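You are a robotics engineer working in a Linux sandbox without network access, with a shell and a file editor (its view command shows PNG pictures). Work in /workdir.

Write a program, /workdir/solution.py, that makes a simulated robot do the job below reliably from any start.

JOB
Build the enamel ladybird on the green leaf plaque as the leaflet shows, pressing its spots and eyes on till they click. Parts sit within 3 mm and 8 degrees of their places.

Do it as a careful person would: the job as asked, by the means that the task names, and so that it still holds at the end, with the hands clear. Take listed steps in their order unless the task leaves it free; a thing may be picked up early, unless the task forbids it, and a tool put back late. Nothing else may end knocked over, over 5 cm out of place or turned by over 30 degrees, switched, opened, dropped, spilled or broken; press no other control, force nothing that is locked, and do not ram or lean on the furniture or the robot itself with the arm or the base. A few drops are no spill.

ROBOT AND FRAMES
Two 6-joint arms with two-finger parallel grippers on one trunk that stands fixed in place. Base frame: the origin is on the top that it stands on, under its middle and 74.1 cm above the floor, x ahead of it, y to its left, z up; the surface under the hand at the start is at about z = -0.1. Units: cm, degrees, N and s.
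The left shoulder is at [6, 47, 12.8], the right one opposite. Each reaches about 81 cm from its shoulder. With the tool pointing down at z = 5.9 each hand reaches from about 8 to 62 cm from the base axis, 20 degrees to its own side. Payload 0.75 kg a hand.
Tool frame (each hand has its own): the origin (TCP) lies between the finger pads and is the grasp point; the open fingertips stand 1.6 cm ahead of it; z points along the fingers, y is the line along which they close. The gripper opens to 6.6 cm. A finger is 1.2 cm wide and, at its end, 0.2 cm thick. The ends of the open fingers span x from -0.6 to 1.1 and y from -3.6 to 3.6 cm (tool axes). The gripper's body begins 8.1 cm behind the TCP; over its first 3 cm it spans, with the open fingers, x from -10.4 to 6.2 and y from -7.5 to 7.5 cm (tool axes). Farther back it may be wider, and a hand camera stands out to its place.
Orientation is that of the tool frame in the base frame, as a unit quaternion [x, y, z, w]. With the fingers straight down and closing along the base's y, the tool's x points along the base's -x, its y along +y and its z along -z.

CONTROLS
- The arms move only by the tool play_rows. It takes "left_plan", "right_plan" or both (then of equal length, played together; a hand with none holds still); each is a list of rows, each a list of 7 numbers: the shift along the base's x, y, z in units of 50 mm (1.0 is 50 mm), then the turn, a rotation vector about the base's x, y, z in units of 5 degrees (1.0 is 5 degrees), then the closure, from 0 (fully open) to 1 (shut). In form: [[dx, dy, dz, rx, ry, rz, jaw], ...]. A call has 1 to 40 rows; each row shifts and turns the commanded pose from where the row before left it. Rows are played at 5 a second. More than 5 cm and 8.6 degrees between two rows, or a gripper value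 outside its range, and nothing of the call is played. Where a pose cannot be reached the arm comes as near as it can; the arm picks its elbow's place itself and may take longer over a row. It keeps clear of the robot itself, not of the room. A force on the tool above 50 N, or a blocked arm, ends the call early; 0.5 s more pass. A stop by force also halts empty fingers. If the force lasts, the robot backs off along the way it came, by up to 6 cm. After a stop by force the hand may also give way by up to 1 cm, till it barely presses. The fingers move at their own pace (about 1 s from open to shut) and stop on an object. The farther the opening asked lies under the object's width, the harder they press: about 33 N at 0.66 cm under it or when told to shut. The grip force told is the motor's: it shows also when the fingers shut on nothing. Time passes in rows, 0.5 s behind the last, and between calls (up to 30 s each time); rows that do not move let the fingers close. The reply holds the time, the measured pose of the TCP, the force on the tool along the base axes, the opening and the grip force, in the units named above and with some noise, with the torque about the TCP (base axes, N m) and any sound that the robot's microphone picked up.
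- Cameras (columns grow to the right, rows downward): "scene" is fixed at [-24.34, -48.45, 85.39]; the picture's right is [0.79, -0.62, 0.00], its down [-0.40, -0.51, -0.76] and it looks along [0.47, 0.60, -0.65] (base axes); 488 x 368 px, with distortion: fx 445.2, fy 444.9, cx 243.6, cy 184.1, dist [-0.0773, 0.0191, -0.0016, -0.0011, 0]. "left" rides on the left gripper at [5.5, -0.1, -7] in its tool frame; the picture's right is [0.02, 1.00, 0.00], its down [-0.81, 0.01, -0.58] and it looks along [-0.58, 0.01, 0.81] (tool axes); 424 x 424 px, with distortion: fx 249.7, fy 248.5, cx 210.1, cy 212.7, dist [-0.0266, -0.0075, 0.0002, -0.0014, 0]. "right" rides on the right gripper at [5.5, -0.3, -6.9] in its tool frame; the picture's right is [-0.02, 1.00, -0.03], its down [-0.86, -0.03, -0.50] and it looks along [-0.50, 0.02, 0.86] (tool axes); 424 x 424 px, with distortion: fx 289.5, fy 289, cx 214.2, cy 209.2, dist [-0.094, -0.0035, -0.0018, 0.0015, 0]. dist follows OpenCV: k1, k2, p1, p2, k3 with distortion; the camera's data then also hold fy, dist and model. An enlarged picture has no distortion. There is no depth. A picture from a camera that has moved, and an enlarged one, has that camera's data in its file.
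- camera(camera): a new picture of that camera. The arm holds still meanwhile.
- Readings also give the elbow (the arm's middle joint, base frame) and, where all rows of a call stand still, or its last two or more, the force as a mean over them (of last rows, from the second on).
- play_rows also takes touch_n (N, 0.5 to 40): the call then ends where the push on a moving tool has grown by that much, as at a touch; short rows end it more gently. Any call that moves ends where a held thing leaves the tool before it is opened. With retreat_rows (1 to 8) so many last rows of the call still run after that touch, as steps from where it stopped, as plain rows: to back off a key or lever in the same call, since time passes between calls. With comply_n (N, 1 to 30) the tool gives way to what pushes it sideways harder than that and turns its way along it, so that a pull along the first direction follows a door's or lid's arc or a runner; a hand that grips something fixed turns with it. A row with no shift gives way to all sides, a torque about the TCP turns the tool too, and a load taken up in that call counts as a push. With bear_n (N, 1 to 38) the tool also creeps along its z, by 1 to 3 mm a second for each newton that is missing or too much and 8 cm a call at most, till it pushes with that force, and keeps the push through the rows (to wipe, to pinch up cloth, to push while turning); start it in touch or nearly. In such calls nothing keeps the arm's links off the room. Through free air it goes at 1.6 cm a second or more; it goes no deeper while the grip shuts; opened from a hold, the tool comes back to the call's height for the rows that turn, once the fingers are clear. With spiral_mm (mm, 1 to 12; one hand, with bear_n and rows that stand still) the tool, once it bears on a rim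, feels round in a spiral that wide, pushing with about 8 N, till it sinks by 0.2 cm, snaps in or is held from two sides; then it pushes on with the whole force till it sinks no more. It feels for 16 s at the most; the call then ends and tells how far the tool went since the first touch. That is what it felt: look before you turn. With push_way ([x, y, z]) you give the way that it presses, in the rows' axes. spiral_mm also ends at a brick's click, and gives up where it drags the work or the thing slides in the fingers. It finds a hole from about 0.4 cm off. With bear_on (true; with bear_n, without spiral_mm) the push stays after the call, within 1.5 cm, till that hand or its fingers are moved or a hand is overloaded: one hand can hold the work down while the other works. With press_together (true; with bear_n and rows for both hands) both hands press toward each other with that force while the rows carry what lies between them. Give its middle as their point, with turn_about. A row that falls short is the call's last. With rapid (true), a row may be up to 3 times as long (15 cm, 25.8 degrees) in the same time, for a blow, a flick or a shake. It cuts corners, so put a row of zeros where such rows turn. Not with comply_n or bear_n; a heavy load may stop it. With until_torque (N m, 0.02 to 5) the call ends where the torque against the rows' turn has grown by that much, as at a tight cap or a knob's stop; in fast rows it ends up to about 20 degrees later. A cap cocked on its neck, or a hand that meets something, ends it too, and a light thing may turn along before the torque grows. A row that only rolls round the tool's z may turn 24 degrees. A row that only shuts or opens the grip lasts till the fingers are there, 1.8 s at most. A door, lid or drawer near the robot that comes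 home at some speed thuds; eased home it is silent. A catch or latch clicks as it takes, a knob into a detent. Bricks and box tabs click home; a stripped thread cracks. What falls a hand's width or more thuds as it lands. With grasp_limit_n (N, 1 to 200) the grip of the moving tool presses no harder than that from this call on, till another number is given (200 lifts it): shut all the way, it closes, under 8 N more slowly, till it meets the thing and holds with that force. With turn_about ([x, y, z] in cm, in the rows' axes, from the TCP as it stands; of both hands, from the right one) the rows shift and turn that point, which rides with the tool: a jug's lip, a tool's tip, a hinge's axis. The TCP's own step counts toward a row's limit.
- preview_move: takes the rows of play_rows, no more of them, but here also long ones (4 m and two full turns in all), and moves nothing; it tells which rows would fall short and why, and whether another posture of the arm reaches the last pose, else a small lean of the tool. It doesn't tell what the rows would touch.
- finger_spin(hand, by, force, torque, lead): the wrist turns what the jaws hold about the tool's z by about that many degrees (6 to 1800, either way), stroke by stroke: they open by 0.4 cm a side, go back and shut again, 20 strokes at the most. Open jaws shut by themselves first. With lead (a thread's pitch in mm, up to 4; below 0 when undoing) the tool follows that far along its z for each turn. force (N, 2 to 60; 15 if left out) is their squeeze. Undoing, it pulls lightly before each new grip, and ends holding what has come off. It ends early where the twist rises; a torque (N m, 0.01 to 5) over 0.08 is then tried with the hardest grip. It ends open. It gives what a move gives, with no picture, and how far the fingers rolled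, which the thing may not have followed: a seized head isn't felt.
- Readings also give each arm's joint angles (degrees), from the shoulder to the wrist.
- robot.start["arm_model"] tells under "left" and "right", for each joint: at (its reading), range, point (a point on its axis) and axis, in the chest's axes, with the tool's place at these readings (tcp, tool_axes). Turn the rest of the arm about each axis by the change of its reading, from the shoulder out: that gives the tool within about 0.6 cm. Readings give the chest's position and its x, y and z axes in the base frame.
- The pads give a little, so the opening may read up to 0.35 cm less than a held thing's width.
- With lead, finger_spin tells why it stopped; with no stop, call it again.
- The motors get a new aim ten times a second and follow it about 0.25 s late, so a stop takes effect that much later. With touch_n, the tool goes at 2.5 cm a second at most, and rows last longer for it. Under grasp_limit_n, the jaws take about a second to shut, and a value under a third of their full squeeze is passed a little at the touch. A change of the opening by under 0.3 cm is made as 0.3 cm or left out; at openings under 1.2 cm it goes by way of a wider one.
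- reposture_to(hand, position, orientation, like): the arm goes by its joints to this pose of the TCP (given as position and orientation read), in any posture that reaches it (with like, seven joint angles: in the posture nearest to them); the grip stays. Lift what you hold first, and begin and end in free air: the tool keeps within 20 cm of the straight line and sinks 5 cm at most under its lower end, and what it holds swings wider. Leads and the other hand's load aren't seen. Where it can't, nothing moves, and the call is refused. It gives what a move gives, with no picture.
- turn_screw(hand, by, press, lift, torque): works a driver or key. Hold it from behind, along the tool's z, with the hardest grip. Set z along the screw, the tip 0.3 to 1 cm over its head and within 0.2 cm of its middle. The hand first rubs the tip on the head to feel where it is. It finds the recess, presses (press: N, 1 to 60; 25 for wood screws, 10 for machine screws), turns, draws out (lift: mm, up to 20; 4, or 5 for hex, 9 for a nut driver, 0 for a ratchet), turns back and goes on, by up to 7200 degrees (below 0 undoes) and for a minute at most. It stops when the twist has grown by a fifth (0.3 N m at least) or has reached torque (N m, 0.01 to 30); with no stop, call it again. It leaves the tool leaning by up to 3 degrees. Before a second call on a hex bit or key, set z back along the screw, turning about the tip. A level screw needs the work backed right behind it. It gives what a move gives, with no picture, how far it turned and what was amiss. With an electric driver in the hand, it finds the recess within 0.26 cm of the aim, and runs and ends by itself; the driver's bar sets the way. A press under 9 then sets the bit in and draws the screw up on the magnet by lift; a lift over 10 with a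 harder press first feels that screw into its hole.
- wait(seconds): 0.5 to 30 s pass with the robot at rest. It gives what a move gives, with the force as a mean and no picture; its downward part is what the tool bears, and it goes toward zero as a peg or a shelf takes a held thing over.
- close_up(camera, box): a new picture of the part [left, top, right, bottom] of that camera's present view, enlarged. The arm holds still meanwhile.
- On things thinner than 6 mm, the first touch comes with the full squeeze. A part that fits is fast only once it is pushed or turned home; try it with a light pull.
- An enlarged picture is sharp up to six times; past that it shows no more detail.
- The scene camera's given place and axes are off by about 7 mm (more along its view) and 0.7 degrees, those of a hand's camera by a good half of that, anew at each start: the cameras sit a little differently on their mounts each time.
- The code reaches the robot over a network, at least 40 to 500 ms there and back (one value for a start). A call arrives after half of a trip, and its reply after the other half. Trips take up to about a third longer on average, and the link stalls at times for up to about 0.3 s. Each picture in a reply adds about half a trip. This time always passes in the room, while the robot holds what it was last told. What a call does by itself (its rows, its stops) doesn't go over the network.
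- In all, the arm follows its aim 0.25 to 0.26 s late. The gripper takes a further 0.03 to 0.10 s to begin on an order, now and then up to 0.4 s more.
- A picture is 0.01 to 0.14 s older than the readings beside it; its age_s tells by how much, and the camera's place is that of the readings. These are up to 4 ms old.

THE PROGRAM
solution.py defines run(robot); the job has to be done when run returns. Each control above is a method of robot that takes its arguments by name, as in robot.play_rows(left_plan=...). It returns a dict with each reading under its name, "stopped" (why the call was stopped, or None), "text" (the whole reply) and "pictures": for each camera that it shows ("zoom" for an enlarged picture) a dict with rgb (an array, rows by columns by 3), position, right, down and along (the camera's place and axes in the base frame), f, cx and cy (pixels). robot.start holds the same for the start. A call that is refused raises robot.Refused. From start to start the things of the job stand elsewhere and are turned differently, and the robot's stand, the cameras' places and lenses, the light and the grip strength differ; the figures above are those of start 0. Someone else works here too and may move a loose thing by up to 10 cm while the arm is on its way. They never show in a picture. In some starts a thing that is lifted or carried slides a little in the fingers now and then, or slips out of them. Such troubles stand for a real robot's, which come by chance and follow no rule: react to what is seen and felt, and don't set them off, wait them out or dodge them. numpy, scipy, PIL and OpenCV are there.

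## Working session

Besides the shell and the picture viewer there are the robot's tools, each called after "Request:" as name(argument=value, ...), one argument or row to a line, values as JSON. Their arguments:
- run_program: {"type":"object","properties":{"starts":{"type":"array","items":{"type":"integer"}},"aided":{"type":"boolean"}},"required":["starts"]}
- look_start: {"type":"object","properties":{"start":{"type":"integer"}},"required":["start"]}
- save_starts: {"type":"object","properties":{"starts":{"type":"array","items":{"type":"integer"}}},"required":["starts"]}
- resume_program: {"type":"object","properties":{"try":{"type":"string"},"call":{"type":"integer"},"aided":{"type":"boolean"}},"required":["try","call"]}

Start 0 reads:
t: 0.0
left_position: [33.8, 41.37, 28.86]
left_orientation: [0.0, 1.0, 0.003, -0.009]
left_force: [0.6, -0.8, 1.4]
left_moment: [0.02, 0.02, 0.03]
left_gripper_width: 6.59
left_grip_force: 0.0
left_joint angles: [11.5, -12.7, 0.0, 92.1, 0.0, 101.6, 11.4]
left_elbow: [5.3, 47.2, 43.4]
right_position: [39.4, -46.91, 20.16]
right_orientation: [-0.004, 1.0, -0.001, -0.01]
right_force: [0.1, -1.3, 0.1]
right_moment: [-0.01, -0.02, 0.03]
right_gripper_width: 6.59
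right_grip_force: 0.0
right_joint angles: [0.2, -3.7, 0.0, 99.5, -0.1, 85.5, -0.2]
right_elbow: [10.01, -47.0, 43.1]
chest position: [-0.0, 0.02, 12.79]
chest axes: [[1.0, 0.0, 0.0], [0.0, 1.0, 0.0], [0.0, 0.0, 1.0]]
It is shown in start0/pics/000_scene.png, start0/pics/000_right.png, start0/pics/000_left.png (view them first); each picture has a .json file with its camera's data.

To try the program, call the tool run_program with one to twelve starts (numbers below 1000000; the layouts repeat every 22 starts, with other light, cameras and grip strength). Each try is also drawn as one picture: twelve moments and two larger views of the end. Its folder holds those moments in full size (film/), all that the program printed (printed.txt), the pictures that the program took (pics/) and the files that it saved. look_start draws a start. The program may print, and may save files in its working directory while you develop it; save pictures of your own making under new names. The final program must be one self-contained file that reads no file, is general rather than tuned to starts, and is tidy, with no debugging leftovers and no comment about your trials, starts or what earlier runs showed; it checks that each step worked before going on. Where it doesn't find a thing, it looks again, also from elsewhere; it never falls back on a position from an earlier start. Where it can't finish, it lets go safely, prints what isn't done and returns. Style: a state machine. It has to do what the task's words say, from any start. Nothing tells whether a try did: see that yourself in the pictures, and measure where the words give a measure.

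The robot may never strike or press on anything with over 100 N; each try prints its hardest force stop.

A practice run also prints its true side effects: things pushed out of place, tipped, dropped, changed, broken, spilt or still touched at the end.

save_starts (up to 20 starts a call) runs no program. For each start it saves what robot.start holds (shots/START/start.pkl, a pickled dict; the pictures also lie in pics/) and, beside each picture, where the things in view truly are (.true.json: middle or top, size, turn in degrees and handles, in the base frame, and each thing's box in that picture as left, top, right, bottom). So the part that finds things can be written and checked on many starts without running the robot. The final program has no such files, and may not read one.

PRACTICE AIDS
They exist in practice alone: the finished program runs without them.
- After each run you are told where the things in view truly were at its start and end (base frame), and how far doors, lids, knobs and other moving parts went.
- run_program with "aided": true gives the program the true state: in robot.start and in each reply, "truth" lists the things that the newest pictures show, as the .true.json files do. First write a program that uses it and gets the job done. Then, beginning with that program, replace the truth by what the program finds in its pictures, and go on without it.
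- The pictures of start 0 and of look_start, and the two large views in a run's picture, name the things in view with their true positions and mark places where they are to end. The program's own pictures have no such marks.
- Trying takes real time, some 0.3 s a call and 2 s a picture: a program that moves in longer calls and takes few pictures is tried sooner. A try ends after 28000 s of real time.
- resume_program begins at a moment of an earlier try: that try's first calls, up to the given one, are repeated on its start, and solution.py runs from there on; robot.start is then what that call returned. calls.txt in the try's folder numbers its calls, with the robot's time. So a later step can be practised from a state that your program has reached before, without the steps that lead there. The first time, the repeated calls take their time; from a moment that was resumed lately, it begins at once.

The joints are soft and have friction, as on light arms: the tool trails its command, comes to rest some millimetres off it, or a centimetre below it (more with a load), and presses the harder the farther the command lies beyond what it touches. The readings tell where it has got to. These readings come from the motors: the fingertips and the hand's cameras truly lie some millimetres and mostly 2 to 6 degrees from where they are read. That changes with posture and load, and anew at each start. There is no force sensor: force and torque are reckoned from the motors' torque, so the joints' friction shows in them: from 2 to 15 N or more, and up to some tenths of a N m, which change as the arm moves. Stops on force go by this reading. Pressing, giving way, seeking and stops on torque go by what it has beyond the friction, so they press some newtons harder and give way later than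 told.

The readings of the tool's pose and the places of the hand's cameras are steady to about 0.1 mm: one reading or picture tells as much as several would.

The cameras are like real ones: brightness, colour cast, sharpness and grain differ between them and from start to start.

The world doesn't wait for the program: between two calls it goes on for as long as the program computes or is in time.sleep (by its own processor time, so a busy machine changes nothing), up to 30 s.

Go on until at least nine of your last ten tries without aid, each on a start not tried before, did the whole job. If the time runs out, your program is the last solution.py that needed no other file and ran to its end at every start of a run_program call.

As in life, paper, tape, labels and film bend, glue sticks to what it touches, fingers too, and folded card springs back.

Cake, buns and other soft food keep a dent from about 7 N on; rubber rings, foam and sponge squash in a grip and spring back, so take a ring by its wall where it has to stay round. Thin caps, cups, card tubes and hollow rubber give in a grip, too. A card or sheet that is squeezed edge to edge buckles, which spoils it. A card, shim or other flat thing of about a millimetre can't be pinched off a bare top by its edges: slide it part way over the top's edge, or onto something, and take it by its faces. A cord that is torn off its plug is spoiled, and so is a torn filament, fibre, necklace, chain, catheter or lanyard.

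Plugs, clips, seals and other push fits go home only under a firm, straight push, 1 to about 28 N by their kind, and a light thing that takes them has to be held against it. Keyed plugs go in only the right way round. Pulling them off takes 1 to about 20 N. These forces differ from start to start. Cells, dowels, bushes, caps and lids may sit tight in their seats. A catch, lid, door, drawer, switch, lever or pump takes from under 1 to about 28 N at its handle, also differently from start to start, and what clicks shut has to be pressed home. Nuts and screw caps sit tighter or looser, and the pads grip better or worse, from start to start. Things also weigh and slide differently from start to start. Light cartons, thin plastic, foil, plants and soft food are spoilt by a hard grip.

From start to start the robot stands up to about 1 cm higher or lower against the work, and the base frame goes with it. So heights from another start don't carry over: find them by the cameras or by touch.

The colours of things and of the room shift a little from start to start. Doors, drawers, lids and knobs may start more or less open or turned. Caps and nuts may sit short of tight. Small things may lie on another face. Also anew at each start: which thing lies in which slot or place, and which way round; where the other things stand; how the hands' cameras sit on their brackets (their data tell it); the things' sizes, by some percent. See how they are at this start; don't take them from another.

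```bash
cd /workdir; ls -laR . | head -50; for f in start0/pics/*.json; do echo $f; cat $f; echo; done; nproc; free -g; python3 -c "import cv2, scipy, numpy; print(cv2.__version__, scipy.__version__, numpy.__version__)"
```

```text
.:
total 16
drwxr-xr-x  4 agent agent 4096 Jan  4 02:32 .
drwxr-xr-x 22 root  root  4096 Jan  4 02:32 ..
drwxr-xr-x  2 agent agent 4096 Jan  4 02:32 pics
drwxr-xr-x  3 agent agent 4096 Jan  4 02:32 start0

./pics:
total 8
drwxr-xr-x 2 agent agent 4096 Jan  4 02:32 .
drwxr-xr-x 4 agent agent 4096 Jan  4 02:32 ..

./start0:
total 12
drwxr-xr-x 3 agent agent 4096 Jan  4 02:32 .
drwxr-xr-x 4 agent agent 4096 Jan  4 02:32 ..
drwxr-xr-x 2 agent agent 4096 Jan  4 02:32 pics

./start0/pics:
total 796
drwxr-xr-x 2 agent agent   4096 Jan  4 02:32 .
drwxr-xr-x 3 agent agent   4096 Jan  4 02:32 ..
-rw-r--r-- 1 agent agent    273 Jan  1  1970 000_left.json
-rw-r--r-- 1 agent agent 234223 Jan  1  1970 000_left.png
-rw-r--r-- 1 agent agent    274 Jan  1  1970 000_right.json
-rw-r--r-- 1 agent agent 226393 Jan  1  1970 000_right.png
-rw-r--r-- 1 agent agent    277 Jan  1  1970 000_scene.json
-rw-r--r-- 1 agent agent 326127 Jan  1  1970 000_scene.png
start0/pics/000_left.json
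{"position": [28.32, 41.29, 36.01], "right": [-0.0171, 0.9999, 0.004], "down": [0.8221, 0.0118, 0.5692], "along": [0.569, 0.0131, -0.8223], "f": 249.7, "cx": 210.1, "cy": 212.7, "fy": 248.5, "dist": [-0.0266, -0.0075, 0.0002, -0.0014, 0], "model": "radial", "age_s": 0.035}
start0/pics/000_right.json
{"position": [34.08, -47.18, 27.26], "right": [0.0121, 0.9994, 0.0326], "down": [0.8739, -0.0265, 0.4854], "along": [0.486, 0.0227, -0.8736], "f": 289.5, "cx": 214.2, "cy": 209.2, "fy": 289.0, "dist": [-0.094, -0.0035, -0.0018, 0.0015, 0], "model": "radial", "age_s": 0.038}
start0/pics/000_scene.json
{"position": [-24.34, -48.45, 85.39], "right": [0.7864, -0.6178, 0.0], "down": [-0.3989, -0.5078, -0.7635], "along": [0.4717, 0.6004, -0.6458], "f": 445.2, "cx": 243.6, "cy": 184.1, "fy": 444.9, "dist": [-0.0773, 0.0191, -0.0016, -0.0011, 0], "model": "radial", "age_s": 0.087}
2
               total        used        free      shared  buff/cache   available
Mem:               3           0           3           0           0           3
Swap:              0           0           0
4.12.0 1.16.1 2.3.5
```

View /workdir/start0/pics/000_scene.png

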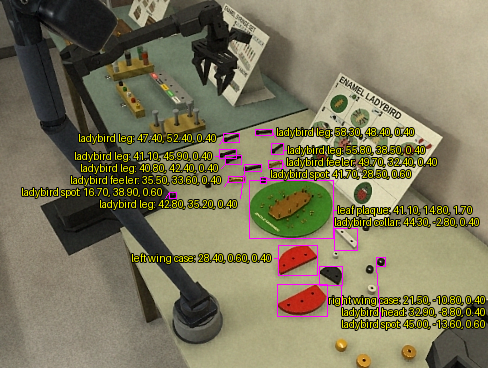

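View /workdir/start0/pics/000_right.png

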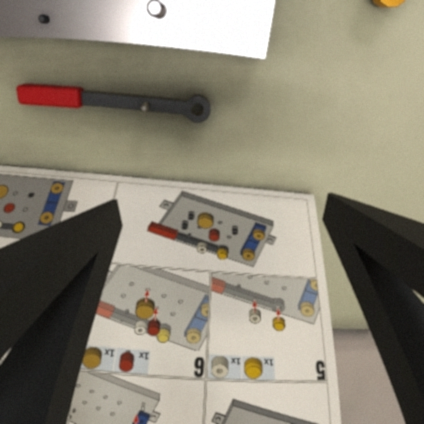

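View /workdir/start0/pics/000_left.png

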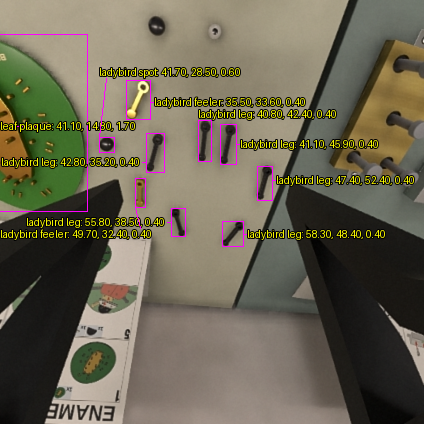

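Request:
save_starts(
  starts=[0,1,2,3,4,5,6,7,8,9,10,11,12,13,14,15,16,17,18,19],
)

```text
shots/0: start.pkl, pics/000_scene.true.json, pics/000_right.true.json, pics/000_left.true.json
shots/1: start.pkl, pics/000_scene.true.json, pics/000_right.true.json, pics/000_left.true.json
shots/2: start.pkl, pics/000_scene.true.json, pics/000_right.true.json, pics/000_left.true.json
shots/3: start.pkl, pics/000_scene.true.json, pics/000_right.true.json, pics/000_left.true.json
shots/4: start.pkl, pics/000_scene.true.json, pics/000_right.true.json, pics/000_left.true.json
shots/5: start.pkl, pics/000_scene.true.json, pics/000_right.true.json, pics/000_left.true.json
shots/6: start.pkl, pics/000_scene.true.json, pics/000_right.true.json, pics/000_left.true.json
shots/7: start.pkl, pics/000_scene.true.json, pics/000_right.true.json, pics/000_left.true.json
shots/8: start.pkl, pics/000_scene.true.json, pics/000_right.true.json, pics/000_left.true.json
shots/9: start.pkl, pics/000_scene.true.json, pics/000_right.true.json, pics/000_left.true.json
shots/10: start.pkl, pics/000_scene.true.json, pics/000_right.true.json, pics/000_left.true.json
shots/11: start.pkl, pics/000_scene.true.json, pics/000_right.true.json, pics/000_left.true.json
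shots/12: start.pkl, pics/000_scene.true.json, pics/000_right.true.json, pics/000_left.true.json
shots/13: start.pkl, pics/000_scene.true.json, pics/000_right.true.json, pics/000_left.true.json
shots/14: start.pkl, pics/000_scene.true.json, pics/000_right.true.json, pics/000_left.true.json
shots/15: start.pkl, pics/000_scene.true.json, pics/000_right.true.json, pics/000_left.true.json
shots/16: start.pkl, pics/000_scene.true.json, pics/000_right.true.json, pics/000_left.true.json
shots/17: start.pkl, pics/000_scene.true.json, pics/000_right.true.json, pics/000_left.true.json
shots/18: start.pkl, pics/000_scene.true.json, pics/000_right.true.json, pics/000_left.true.json
shots/19: start.pkl, pics/000_scene.true.json, pics/000_right.true.json, pics/000_left.true.json
```

Request:
save_starts(
  starts=[20,21,22,23,24,25],
)

```text
shots/20: start.pkl, pics/000_scene.true.json, pics/000_right.true.json, pics/000_left.true.json
shots/21: start.pkl, pics/000_scene.true.json, pics/000_right.true.json, pics/000_left.true.json
shots/22: start.pkl, pics/000_scene.true.json, pics/000_right.true.json, pics/000_left.true.json
shots/23: start.pkl, pics/000_scene.true.json, pics/000_right.true.json, pics/000_left.true.json
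shots/24: start.pkl, pics/000_scene.true.json, pics/000_right.true.json, pics/000_left.true.json
shots/25: start.pkl, pics/000_scene.true.json, pics/000_right.true.json, pics/000_left.true.json
```

```bash
cd /workdir; ls -R shots/0; cat shots/0/pics/000_scene.true.json; echo; python3 -c "
import pickle
d=pickle.load(open('shots/0/start.pkl','rb'))
for k,v in d.items():
    if k=='pictures':
        for c,p in v.items(): print(c,{a:(b if a!='rgb' else b.shape) for a,b in p.items()})
    else: print(k,':',v)
"
```

```text
shots/0:
pics
start.pkl

shots/0/pics:
000_left.json
000_left.png
000_left.true.json
000_right.json
000_right.png
000_right.true.json
000_scene.json
000_scene.png
000_scene.true.json
{"time_s": 0.0, "things": [{"name": "leaf plaque", "centre": [41.1, 14.8, 1.7], "size": [21.5, 24.9, 3.5], "yaw": -86.0, "tilt": 0, "foot_top_z": [-0.1, 3.4], "box": [249, 180, 333, 238]}, {"name": "ladybird leg", "centre": [47.4, 52.4, 0.4], "size": [5.9, 1.4, 1.0], "yaw": -4.0, "tilt": 0, "foot_top_z": [-0.1, 0.9], "box": [223, 133, 239, 142]}, {"name": "ladybird leg", "centre": [41.1, 45.9, 0.4], "size": [5.9, 1.4, 1.0], "yaw": -7.0, "tilt": 0, "foot_top_z": [-0.1, 0.9], "box": [219, 149, 236, 158]}, {"name": "ladybird leg", "centre": [40.8, 42.4, 0.4], "size": [5.9, 1.4, 1.0], "yaw": -4.0, "tilt": 0, "foot_top_z": [-0.1, 0.9], "box": [225, 155, 241, 164]}, {"name": "ladybird leg", "centre": [58.3, 48.4, 0.4], "size": [5.9, 1.4, 1.0], "yaw": -27.0, "tilt": 0, "foot_top_z": [-0.1, 0.9], "box": [255, 129, 272, 135]}, {"name": "ladybird leg", "centre": [55.8, 38.5, 0.4], "size": [5.9, 1.4, 1.0], "yaw": 12.0, "tilt": 0, "foot_top_z": [-0.1, 0.9], "box": [271, 143, 283, 154]}, {"name": "ladybird leg", "centre": [42.8, 35.2, 0.4], "size": [5.9, 1.4, 1.0], "yaw": -18.0, "tilt":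 0, "foot_top_z": [-0.1, 0.9], "box": [244, 164, 261, 171]}, {"name": "ladybird feeler", "centre": [35.5, 33.6, 0.4], "size": [5.3, 1.4, 1.0], "yaw": -30.0, "tilt": 0, "foot_top_z": [-0.1, 0.9], "box": [228, 176, 245, 182]}, {"name": "ladybird feeler", "centre": [49.7, 32.4, 0.4], "size": [5.3, 1.4, 1.0], "yaw": -7.0, "tilt": 0, "foot_top_z": [-0.1, 0.9], "box": [268, 160, 282, 168]}, {"name": "right wing case", "centre": [21.5, -10.8, 0.4], "size": [5.3, 10.7, 1.1], "yaw": -97.0, "tilt": 0, "foot_top_z": [-0.1, 1.0], "box": [277, 284, 327, 316]}, {"name": "left wing case", "centre": [28.4, 0.6, 0.4], "size": [5.3, 10.7, 1.1], "yaw": -98.0, "tilt": 0, "foot_top_z": [-0.1, 1.0], "box": [278, 245, 317, 275]}, {"name": "ladybird collar", "centre": [44.3, -2.8, 0.4], "size": [8.0, 1.8, 1.1], "yaw": -97.0, "tilt": 0, "foot_top_z": [-0.1, 1.0], "box": [334, 228, 357, 250]}, {"name": "ladybird head", "centre": [32.9, -8.8, 0.4], "size": [5.4, 3.6, 1.1], "yaw": -79.0, "tilt": 0, "foot_top_z": [-0.1, 1.0], "box": [319, 266, 342, 285]}, {"name": "ladybird spot", "centre": [45.0, -13.6, 0.6], "size": [1.9, 1.9, 1.3], "yaw": 66.0, "tilt": 0, "foot_top_z": [-0.1, 1.2], "box": [376, 257, 385, 266]}, {"name": "ladybird spot", "centre": [16.7, 38.9, 0.6], "size": [1.9, 1.9, 1.3], "yaw": 86.0, "tilt": 0, "foot_top_z": [-0.1, 1.2], "box": [169, 192, 176, 198]}, {"name": "ladybird spot", "centre": [41.7, 28.5, 0.6], "size": [1.9, 1.9, 1.3], "yaw": 65.0, "tilt": 0, "foot_top_z": [-0.1, 1.2], "box": [260, 177, 266, 183]}]}
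stopped : None
text : t: 0.0
left_position: [33.8, 41.37, 28.86]
left_orientation: [0.0, 1.0, 0.003, -0.009]
left_force: [0.6, -0.8, 1.4]
left_moment: [0.02, 0.02, 0.03]
left_gripper_width: 6.59
left_grip_force: 0.0
left_joint angles: [11.5, -12.7, 0.0, 92.1, 0.0, 101.6, 11.4]
left_elbow: [5.3, 47.2, 43.4]
right_position: [39.4, -46.91, 20.16]
right_orientation: [-0.004, 1.0, -0.001, -0.01]
right_force: [0.1, -1.3, 0.1]
right_moment: [-0.01, -0.02, 0.03]
right_gripper_width: 6.59
right_grip_force: 0.0
right_joint angles: [0.2, -3.7, 0.0, 99.5, -0.1, 85.5, -0.2]
right_elbow: [10.01, -47.0, 43.1]
chest position: [-0.0, 0.02, 12.79]
chest axes: [[1.0, 0.0, 0.0], [0.0, 1.0, 0.0], [0.0, 0.0, 1.0]]
t : 0.0
left_position : [33.8, 41.37, 28.86]
left_orientation : [0.0, 1.0, 0.003, -0.009]
left_force : [0.6, -0.8, 1.4]
left_moment : [0.02, 0.02, 0.03]
left_gripper_width : 6.59
left_grip_force : 0.0
left_joint angles : [11.5, -12.7, 0.0, 92.1, 0.0, 101.6, 11.4]
left_elbow : [5.3, 47.2, 43.4]
right_position : [39.4, -46.91, 20.16]
right_orientation : [-0.004, 1.0, -0.001, -0.01]
right_force : [0.1, -1.3, 0.1]
right_moment : [-0.01, -0.02, 0.03]
right_gripper_width : 6.59
right_grip_force : 0.0
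right_joint angles : [0.2, -3.7, 0.0, 99.5, -0.1, 85.5, -0.2]
right_elbow : [10.01, -47.0, 43.1]
chest position : [-0.0, 0.02, 12.79]
chest axes : [[1.0, 0.0, 0.0], [0.0, 1.0, 0.0], [0.0, 0.0, 1.0]]
scene {'position': array([-24.34, -48.45,  85.39]), 'right': array([ 0.7864, -0.6178,  0.    ]), 'down': array([-0.3989, -0.5078, -0.7635]), 'along': array([ 0.4717,  0.6004, -0.6458]), 'f': 445.2, 'cx': 243.6, 'cy': 184.1, 'fy': 444.9, 'dist': array([-0.0773,  0.0191, -0.0016, -0.0011,  0.    ]), 'model': 'radial', 'age_s': 0.087, 'rgb': (368, 488, 3)}
right {'position': array([ 34.08, -47.18,  27.26]), 'right': array([0.0121, 0.9994, 0.0326]), 'down': array([ 0.8739, -0.0265,  0.4854]), 'along': array([ 0.486 ,  0.0227, -0.8736]), 'f': 289.5, 'cx': 214.2, 'cy': 209.2, 'fy': 289.0, 'dist': array([-0.094 , -0.0035, -0.0018,  0.0015,  0.    ]), 'model': 'radial', 'age_s': 0.038, 'rgb': (424, 424, 3)}
left {'position': array([28.32, 41.29, 36.01]), 'right': array([-0.0171,  0.9999,  0.004 ]), 'down': array([0.8221, 0.0118, 0.5692]), 'along': array([ 0.569 ,  0.0131, -0.8223]), 'f': 249.7, 'cx': 210.1, 'cy': 212.7, 'fy': 248.5, 'dist': array([-0.0266, -0.0075,  0.0002, -0.0014,  0.    ]), 'model': 'radial', 'age_s': 0.035, 'rgb': (424, 424, 3)}
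arm_model : {'left': {'at': [11.46, -12.66, 0.0, 92.15, -0.04, 101.59, 11.44], 'range': [[-175.0, 175.0], [-104.0, 70.0], [0.0, 0.0], [2.0, 178.0], [-175.0, 175.0], [-105.0, 126.0], [-175.0, 175.0]], 'point': [[6.0, 47.0, -4.8], [6.0, 47.0, 0.0], [6.0, 47.0, 0.0], [5.25, 47.15, 30.58], [24.52, 43.25, 34.23], [34.16, 41.29, 36.05], [33.97, 41.34, 25.58]], 'axis': [[0.0, 0.0, -1.0], [0.1986, 0.9801, 0.0], [0.0, 0.0, 0.0], [0.1986, 0.9801, 0.0], [-0.9636, 0.1953, -0.1825], [0.1985, 0.9801, 0.0008], [0.0183, -0.0045, 0.9998]], 'slides': [False, False, False, False, False, False, False], 'tcp': [33.8, 41.38, 16.08], 'tool_axes': [[-0.9998, -0.0006, 0.0175], [-0.0005, 1.0, 0.0045], [-0.0175, 0.0045, -0.9998]]}, 'right': {'at': [0.18, -3.74, 0.0, 99.48, -0.06, 85.53, -0.24], 'range': [[-175.0, 175.0], [-104.0, 70.0], [0.0, 0.0], [2.0, 178.0], [-175.0, 175.0], [-105.0, 126.0], [-175.0, 175.0]], 'point': [[6.0, -47.0, -4.8], [6.0, -47.0, 0.0], [6.0, -47.0, 0.0], [9.99, -46.99, 30.33], [29.89, -46.92, 28.33], [39.84, -46.89, 27.33], [39.6, -46.9, 16.85]], 'axis': [[0.0, 0.0, 1.0], [-0.0032, 1.0, 0.0], [0.0, 0.0, 0.0], [-0.0032, 1.0, 0.0], [0.995, 0.0032, -0.1], [-0.0033, 1.0, -0.0011], [-0.0222, -0.0012, -0.9998]], 'slides': [False, False, False, False, False, False, False], 'tcp': [39.4, -46.91, 7.36], 'tool_axes': [[-0.9998, -0.0066, 0.0214], [-0.0066, 1.0, -0.001], [-0.0214, -0.0011, -0.9998]]}}
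```

```bash
cd /workdir; mkdir -p dev view; python3 -c "
import pickle,cv2,numpy as np
for g in range(4):
    ims=[]
    for s in range(g*6,g*6+6):
        d=pickle.load(open(f'shots/{s}/start.pkl','rb'))
        im=d['pictures']['scene']['rgb'][:,:,::-1].copy()
        im=cv2.resize(im,None,fx=1.3,fy=1.3,interpolation=cv2.INTER_CUBIC)
        cv2.putText(im,str(s),(10,30),0,1,(0,255,255),2)
        ims.append(im)
    cv2.imwrite(f'view/sc{g}.png',np.vstack([np.hstack(ims[:3]),np.hstack(ims[3:])]))
"
```

```text
(no output)
```

View /workdir/view/sc0.png

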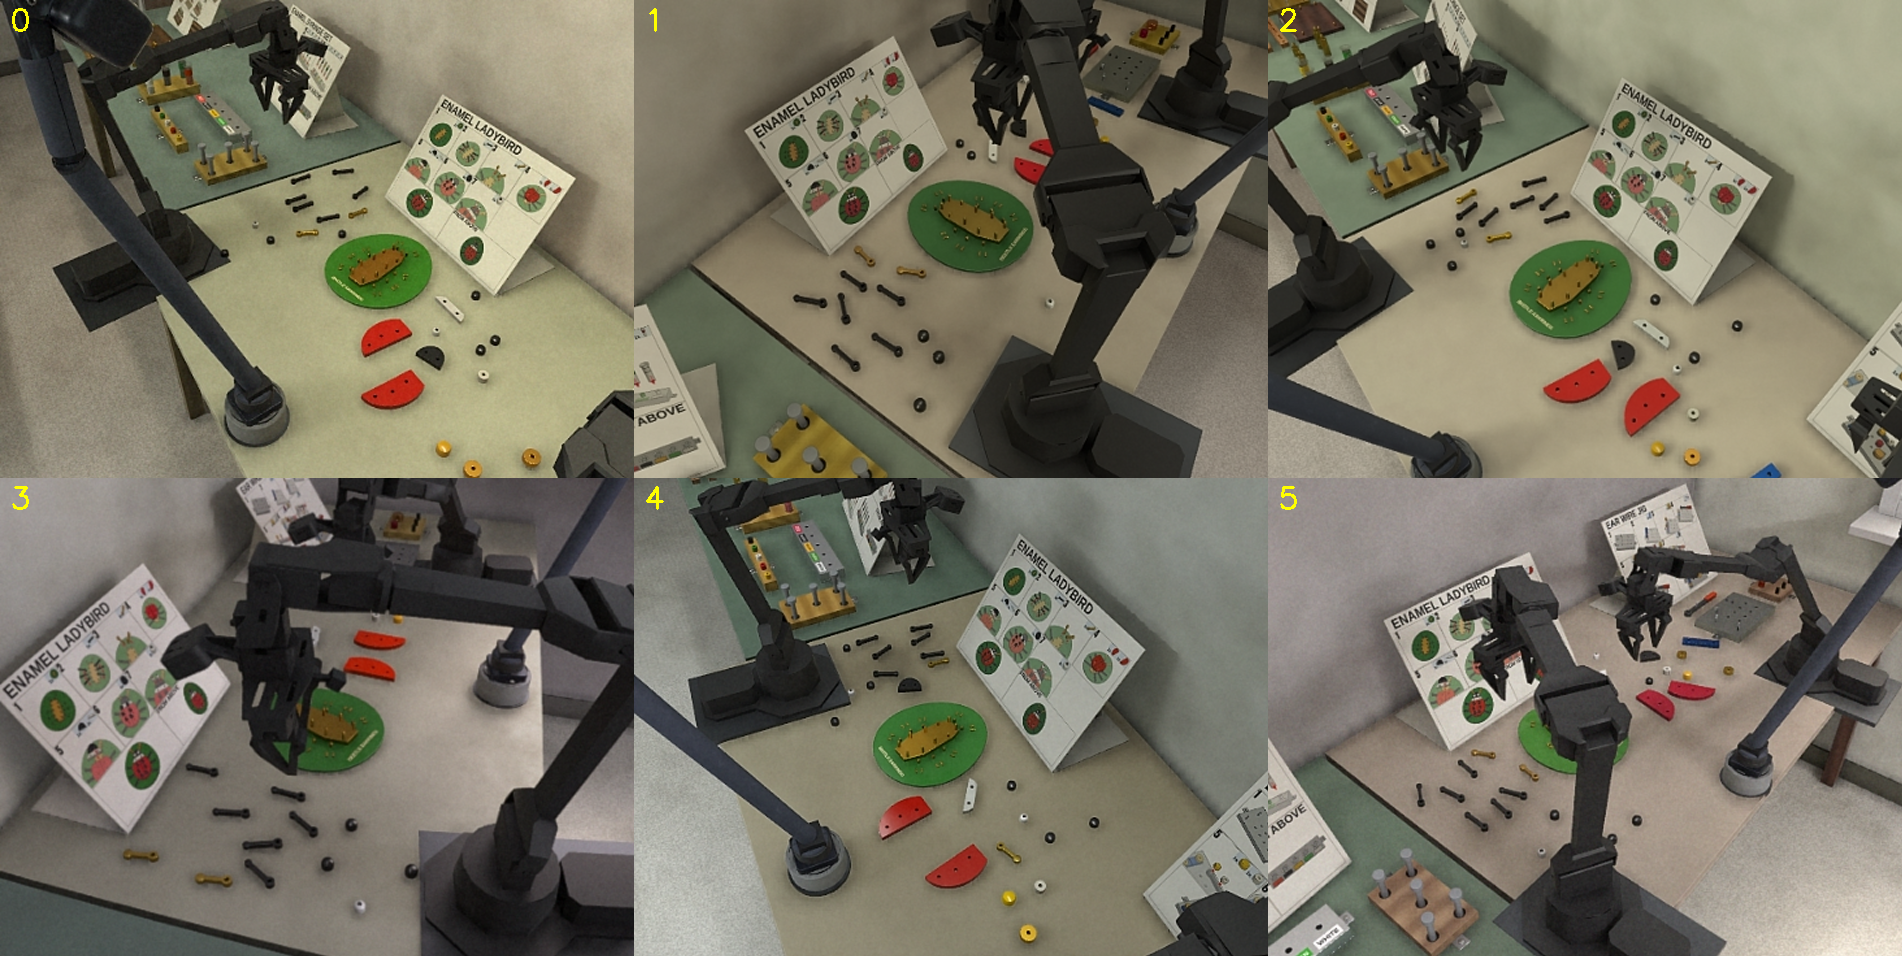

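View /workdir/view/sc1.png

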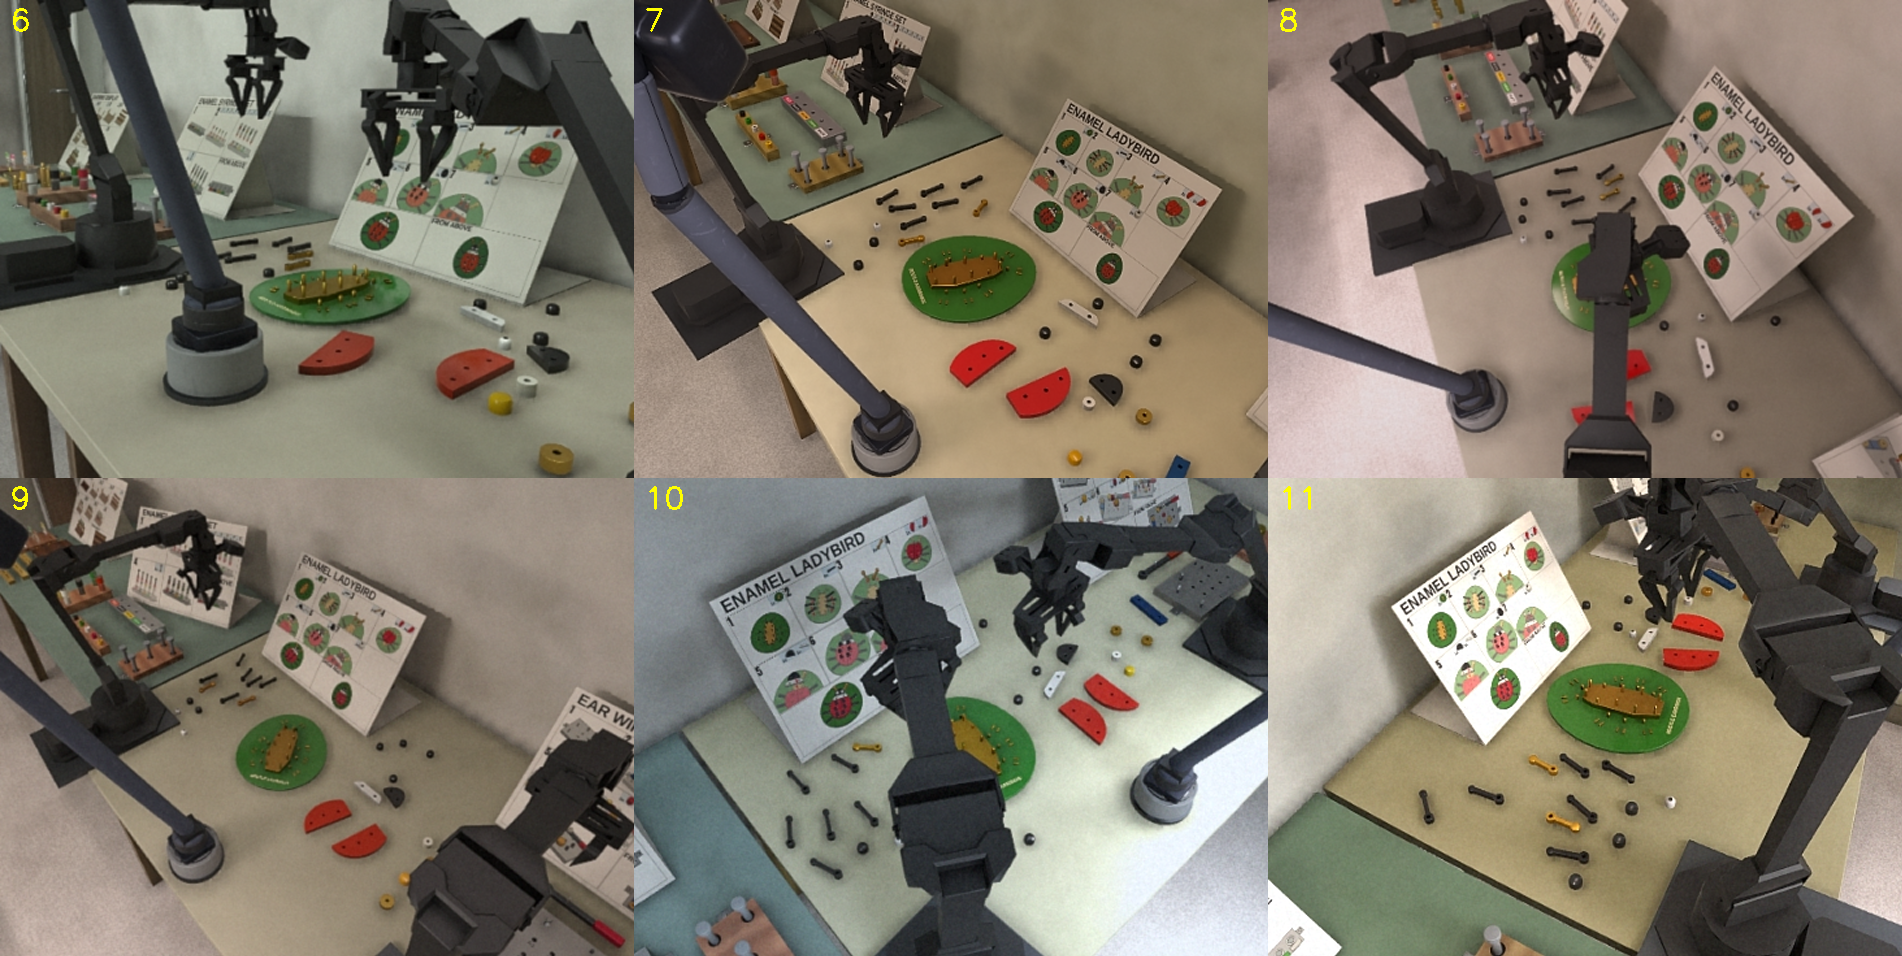

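View /workdir/view/sc2.png

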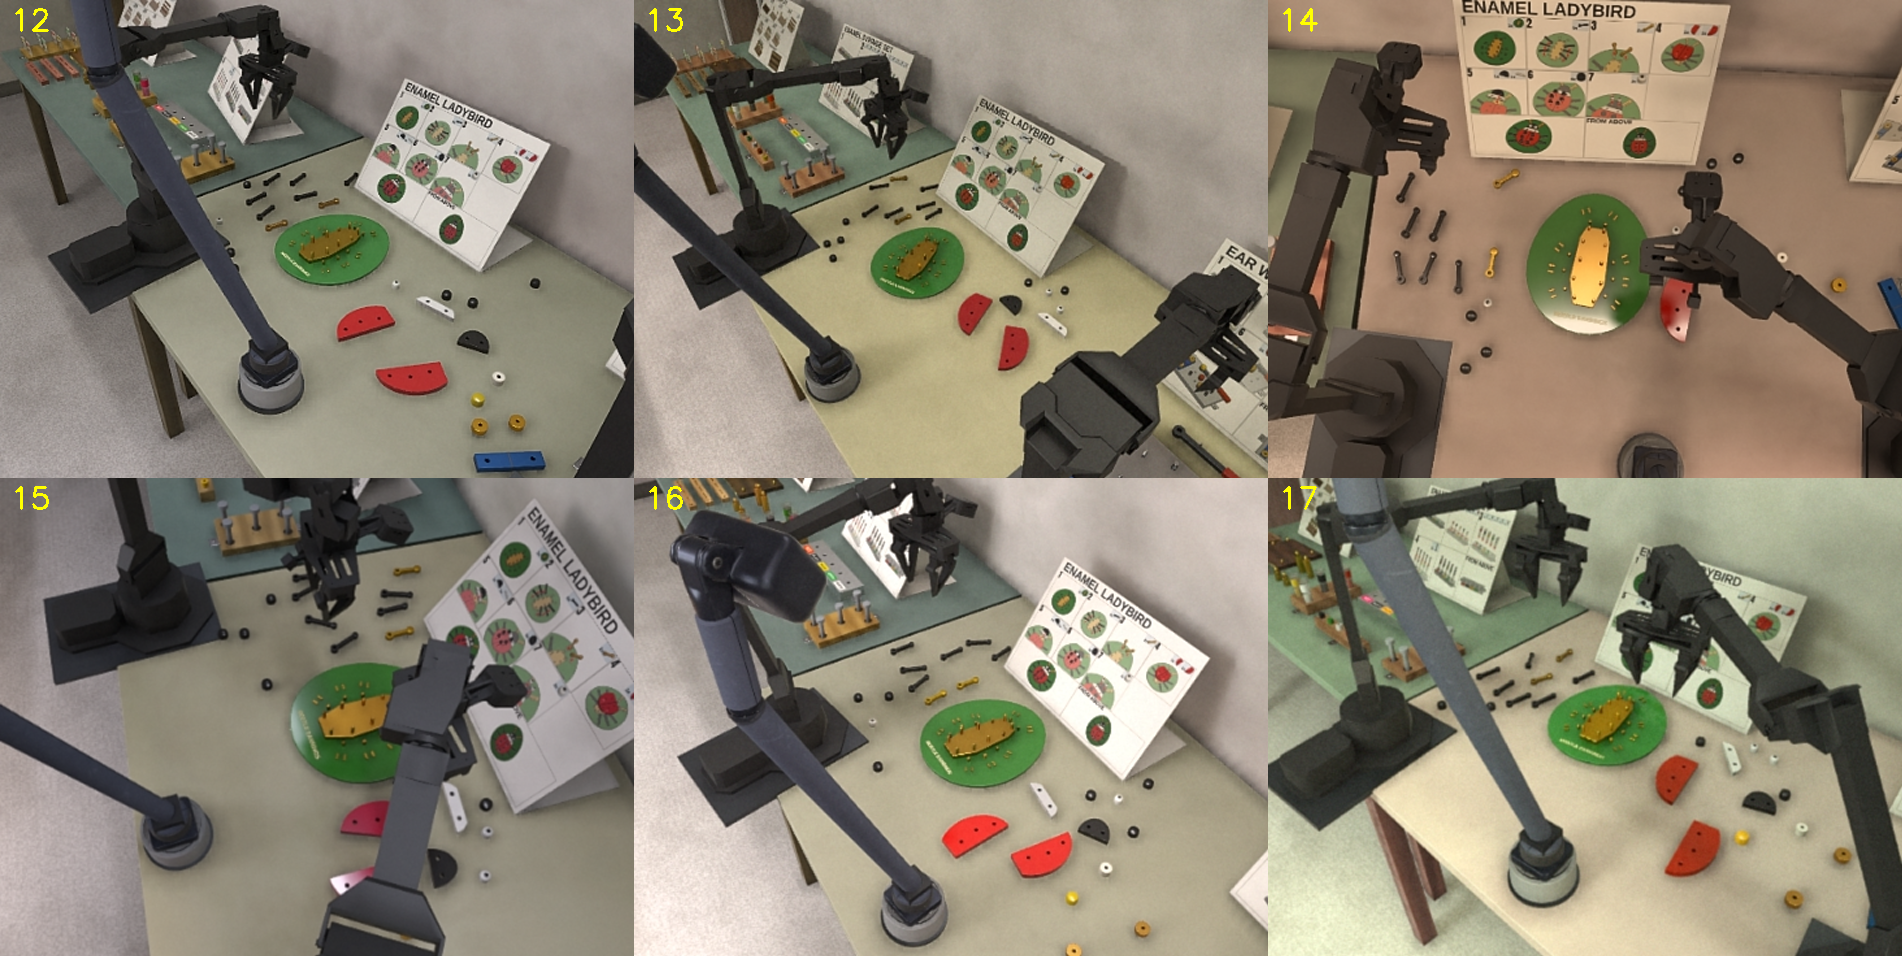

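View /workdir/view/sc3.png

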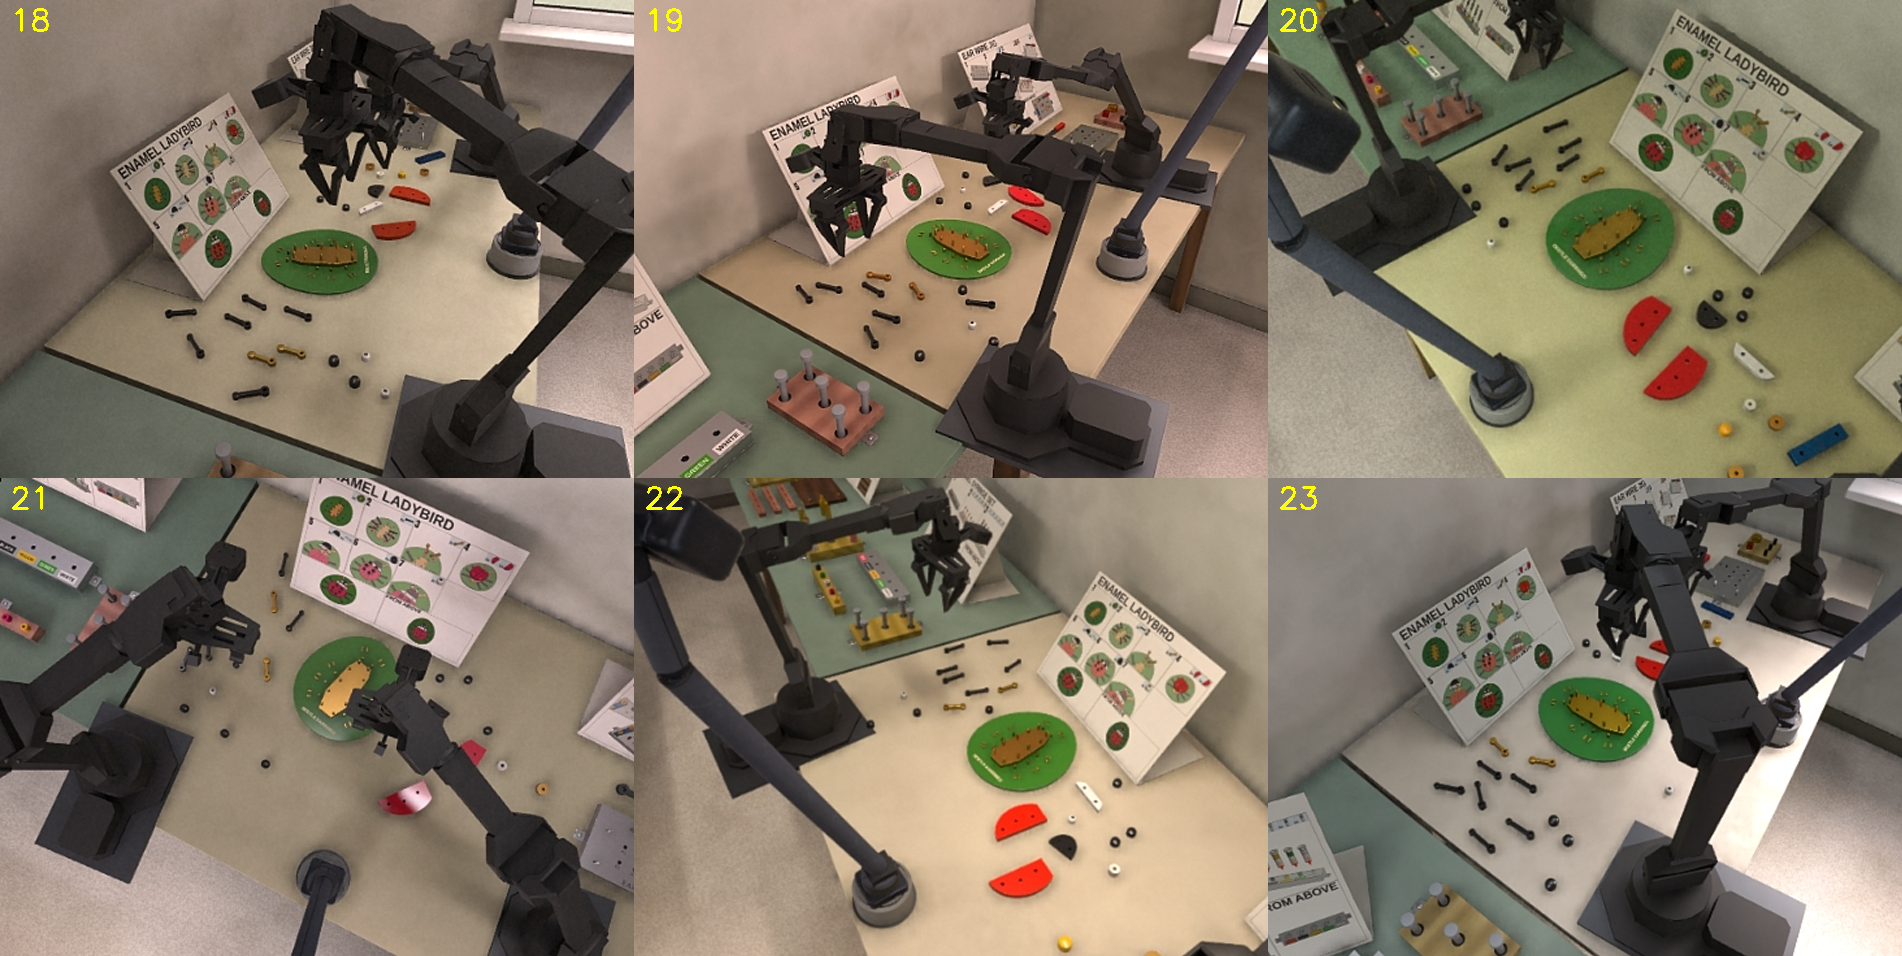

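Request:
look_start(
  start=14,
)

```text
t: 0.0
left_position: [39.27, 41.76, 25.82]
left_orientation: [0.001, 1.0, 0.002, -0.011]
left_force: [-0.4, -0.2, 0.8]
left_moment: [0.05, 0.03, 0.04]
left_gripper_width: 6.6
left_grip_force: 0.1
left_joint angles: [8.9, -3.3, 0.0, 88.2, 0.0, 96.4, 8.8]
left_elbow: [10.2, 46.31, 43.09]
right_position: [28.63, -0.04, 20.52]
right_orientation: [-0.005, 1.0, -0.011, -0.006]
right_force: [0.6, 2.2, 0.9]
right_moment: [0.01, -0.05, 0.02]
right_gripper_width: 6.6
right_grip_force: 0.0
right_joint angles: [64.2, 40.1, 0.0, 33.3, 0.1, 108.0, 63.6]
right_elbow: [16.39, -25.49, 31.9]
chest position: [-0.01, -0.02, 12.8]
chest axes: [[1.0, -0.0002, 0.0], [0.0002, 1.0, 0.0], [0.0, 0.0, 1.0]]
pictures: runs/003_start14/pics/000_scene.png, runs/003_start14/pics/000_right.png, runs/003_start14/pics/000_left.png
```

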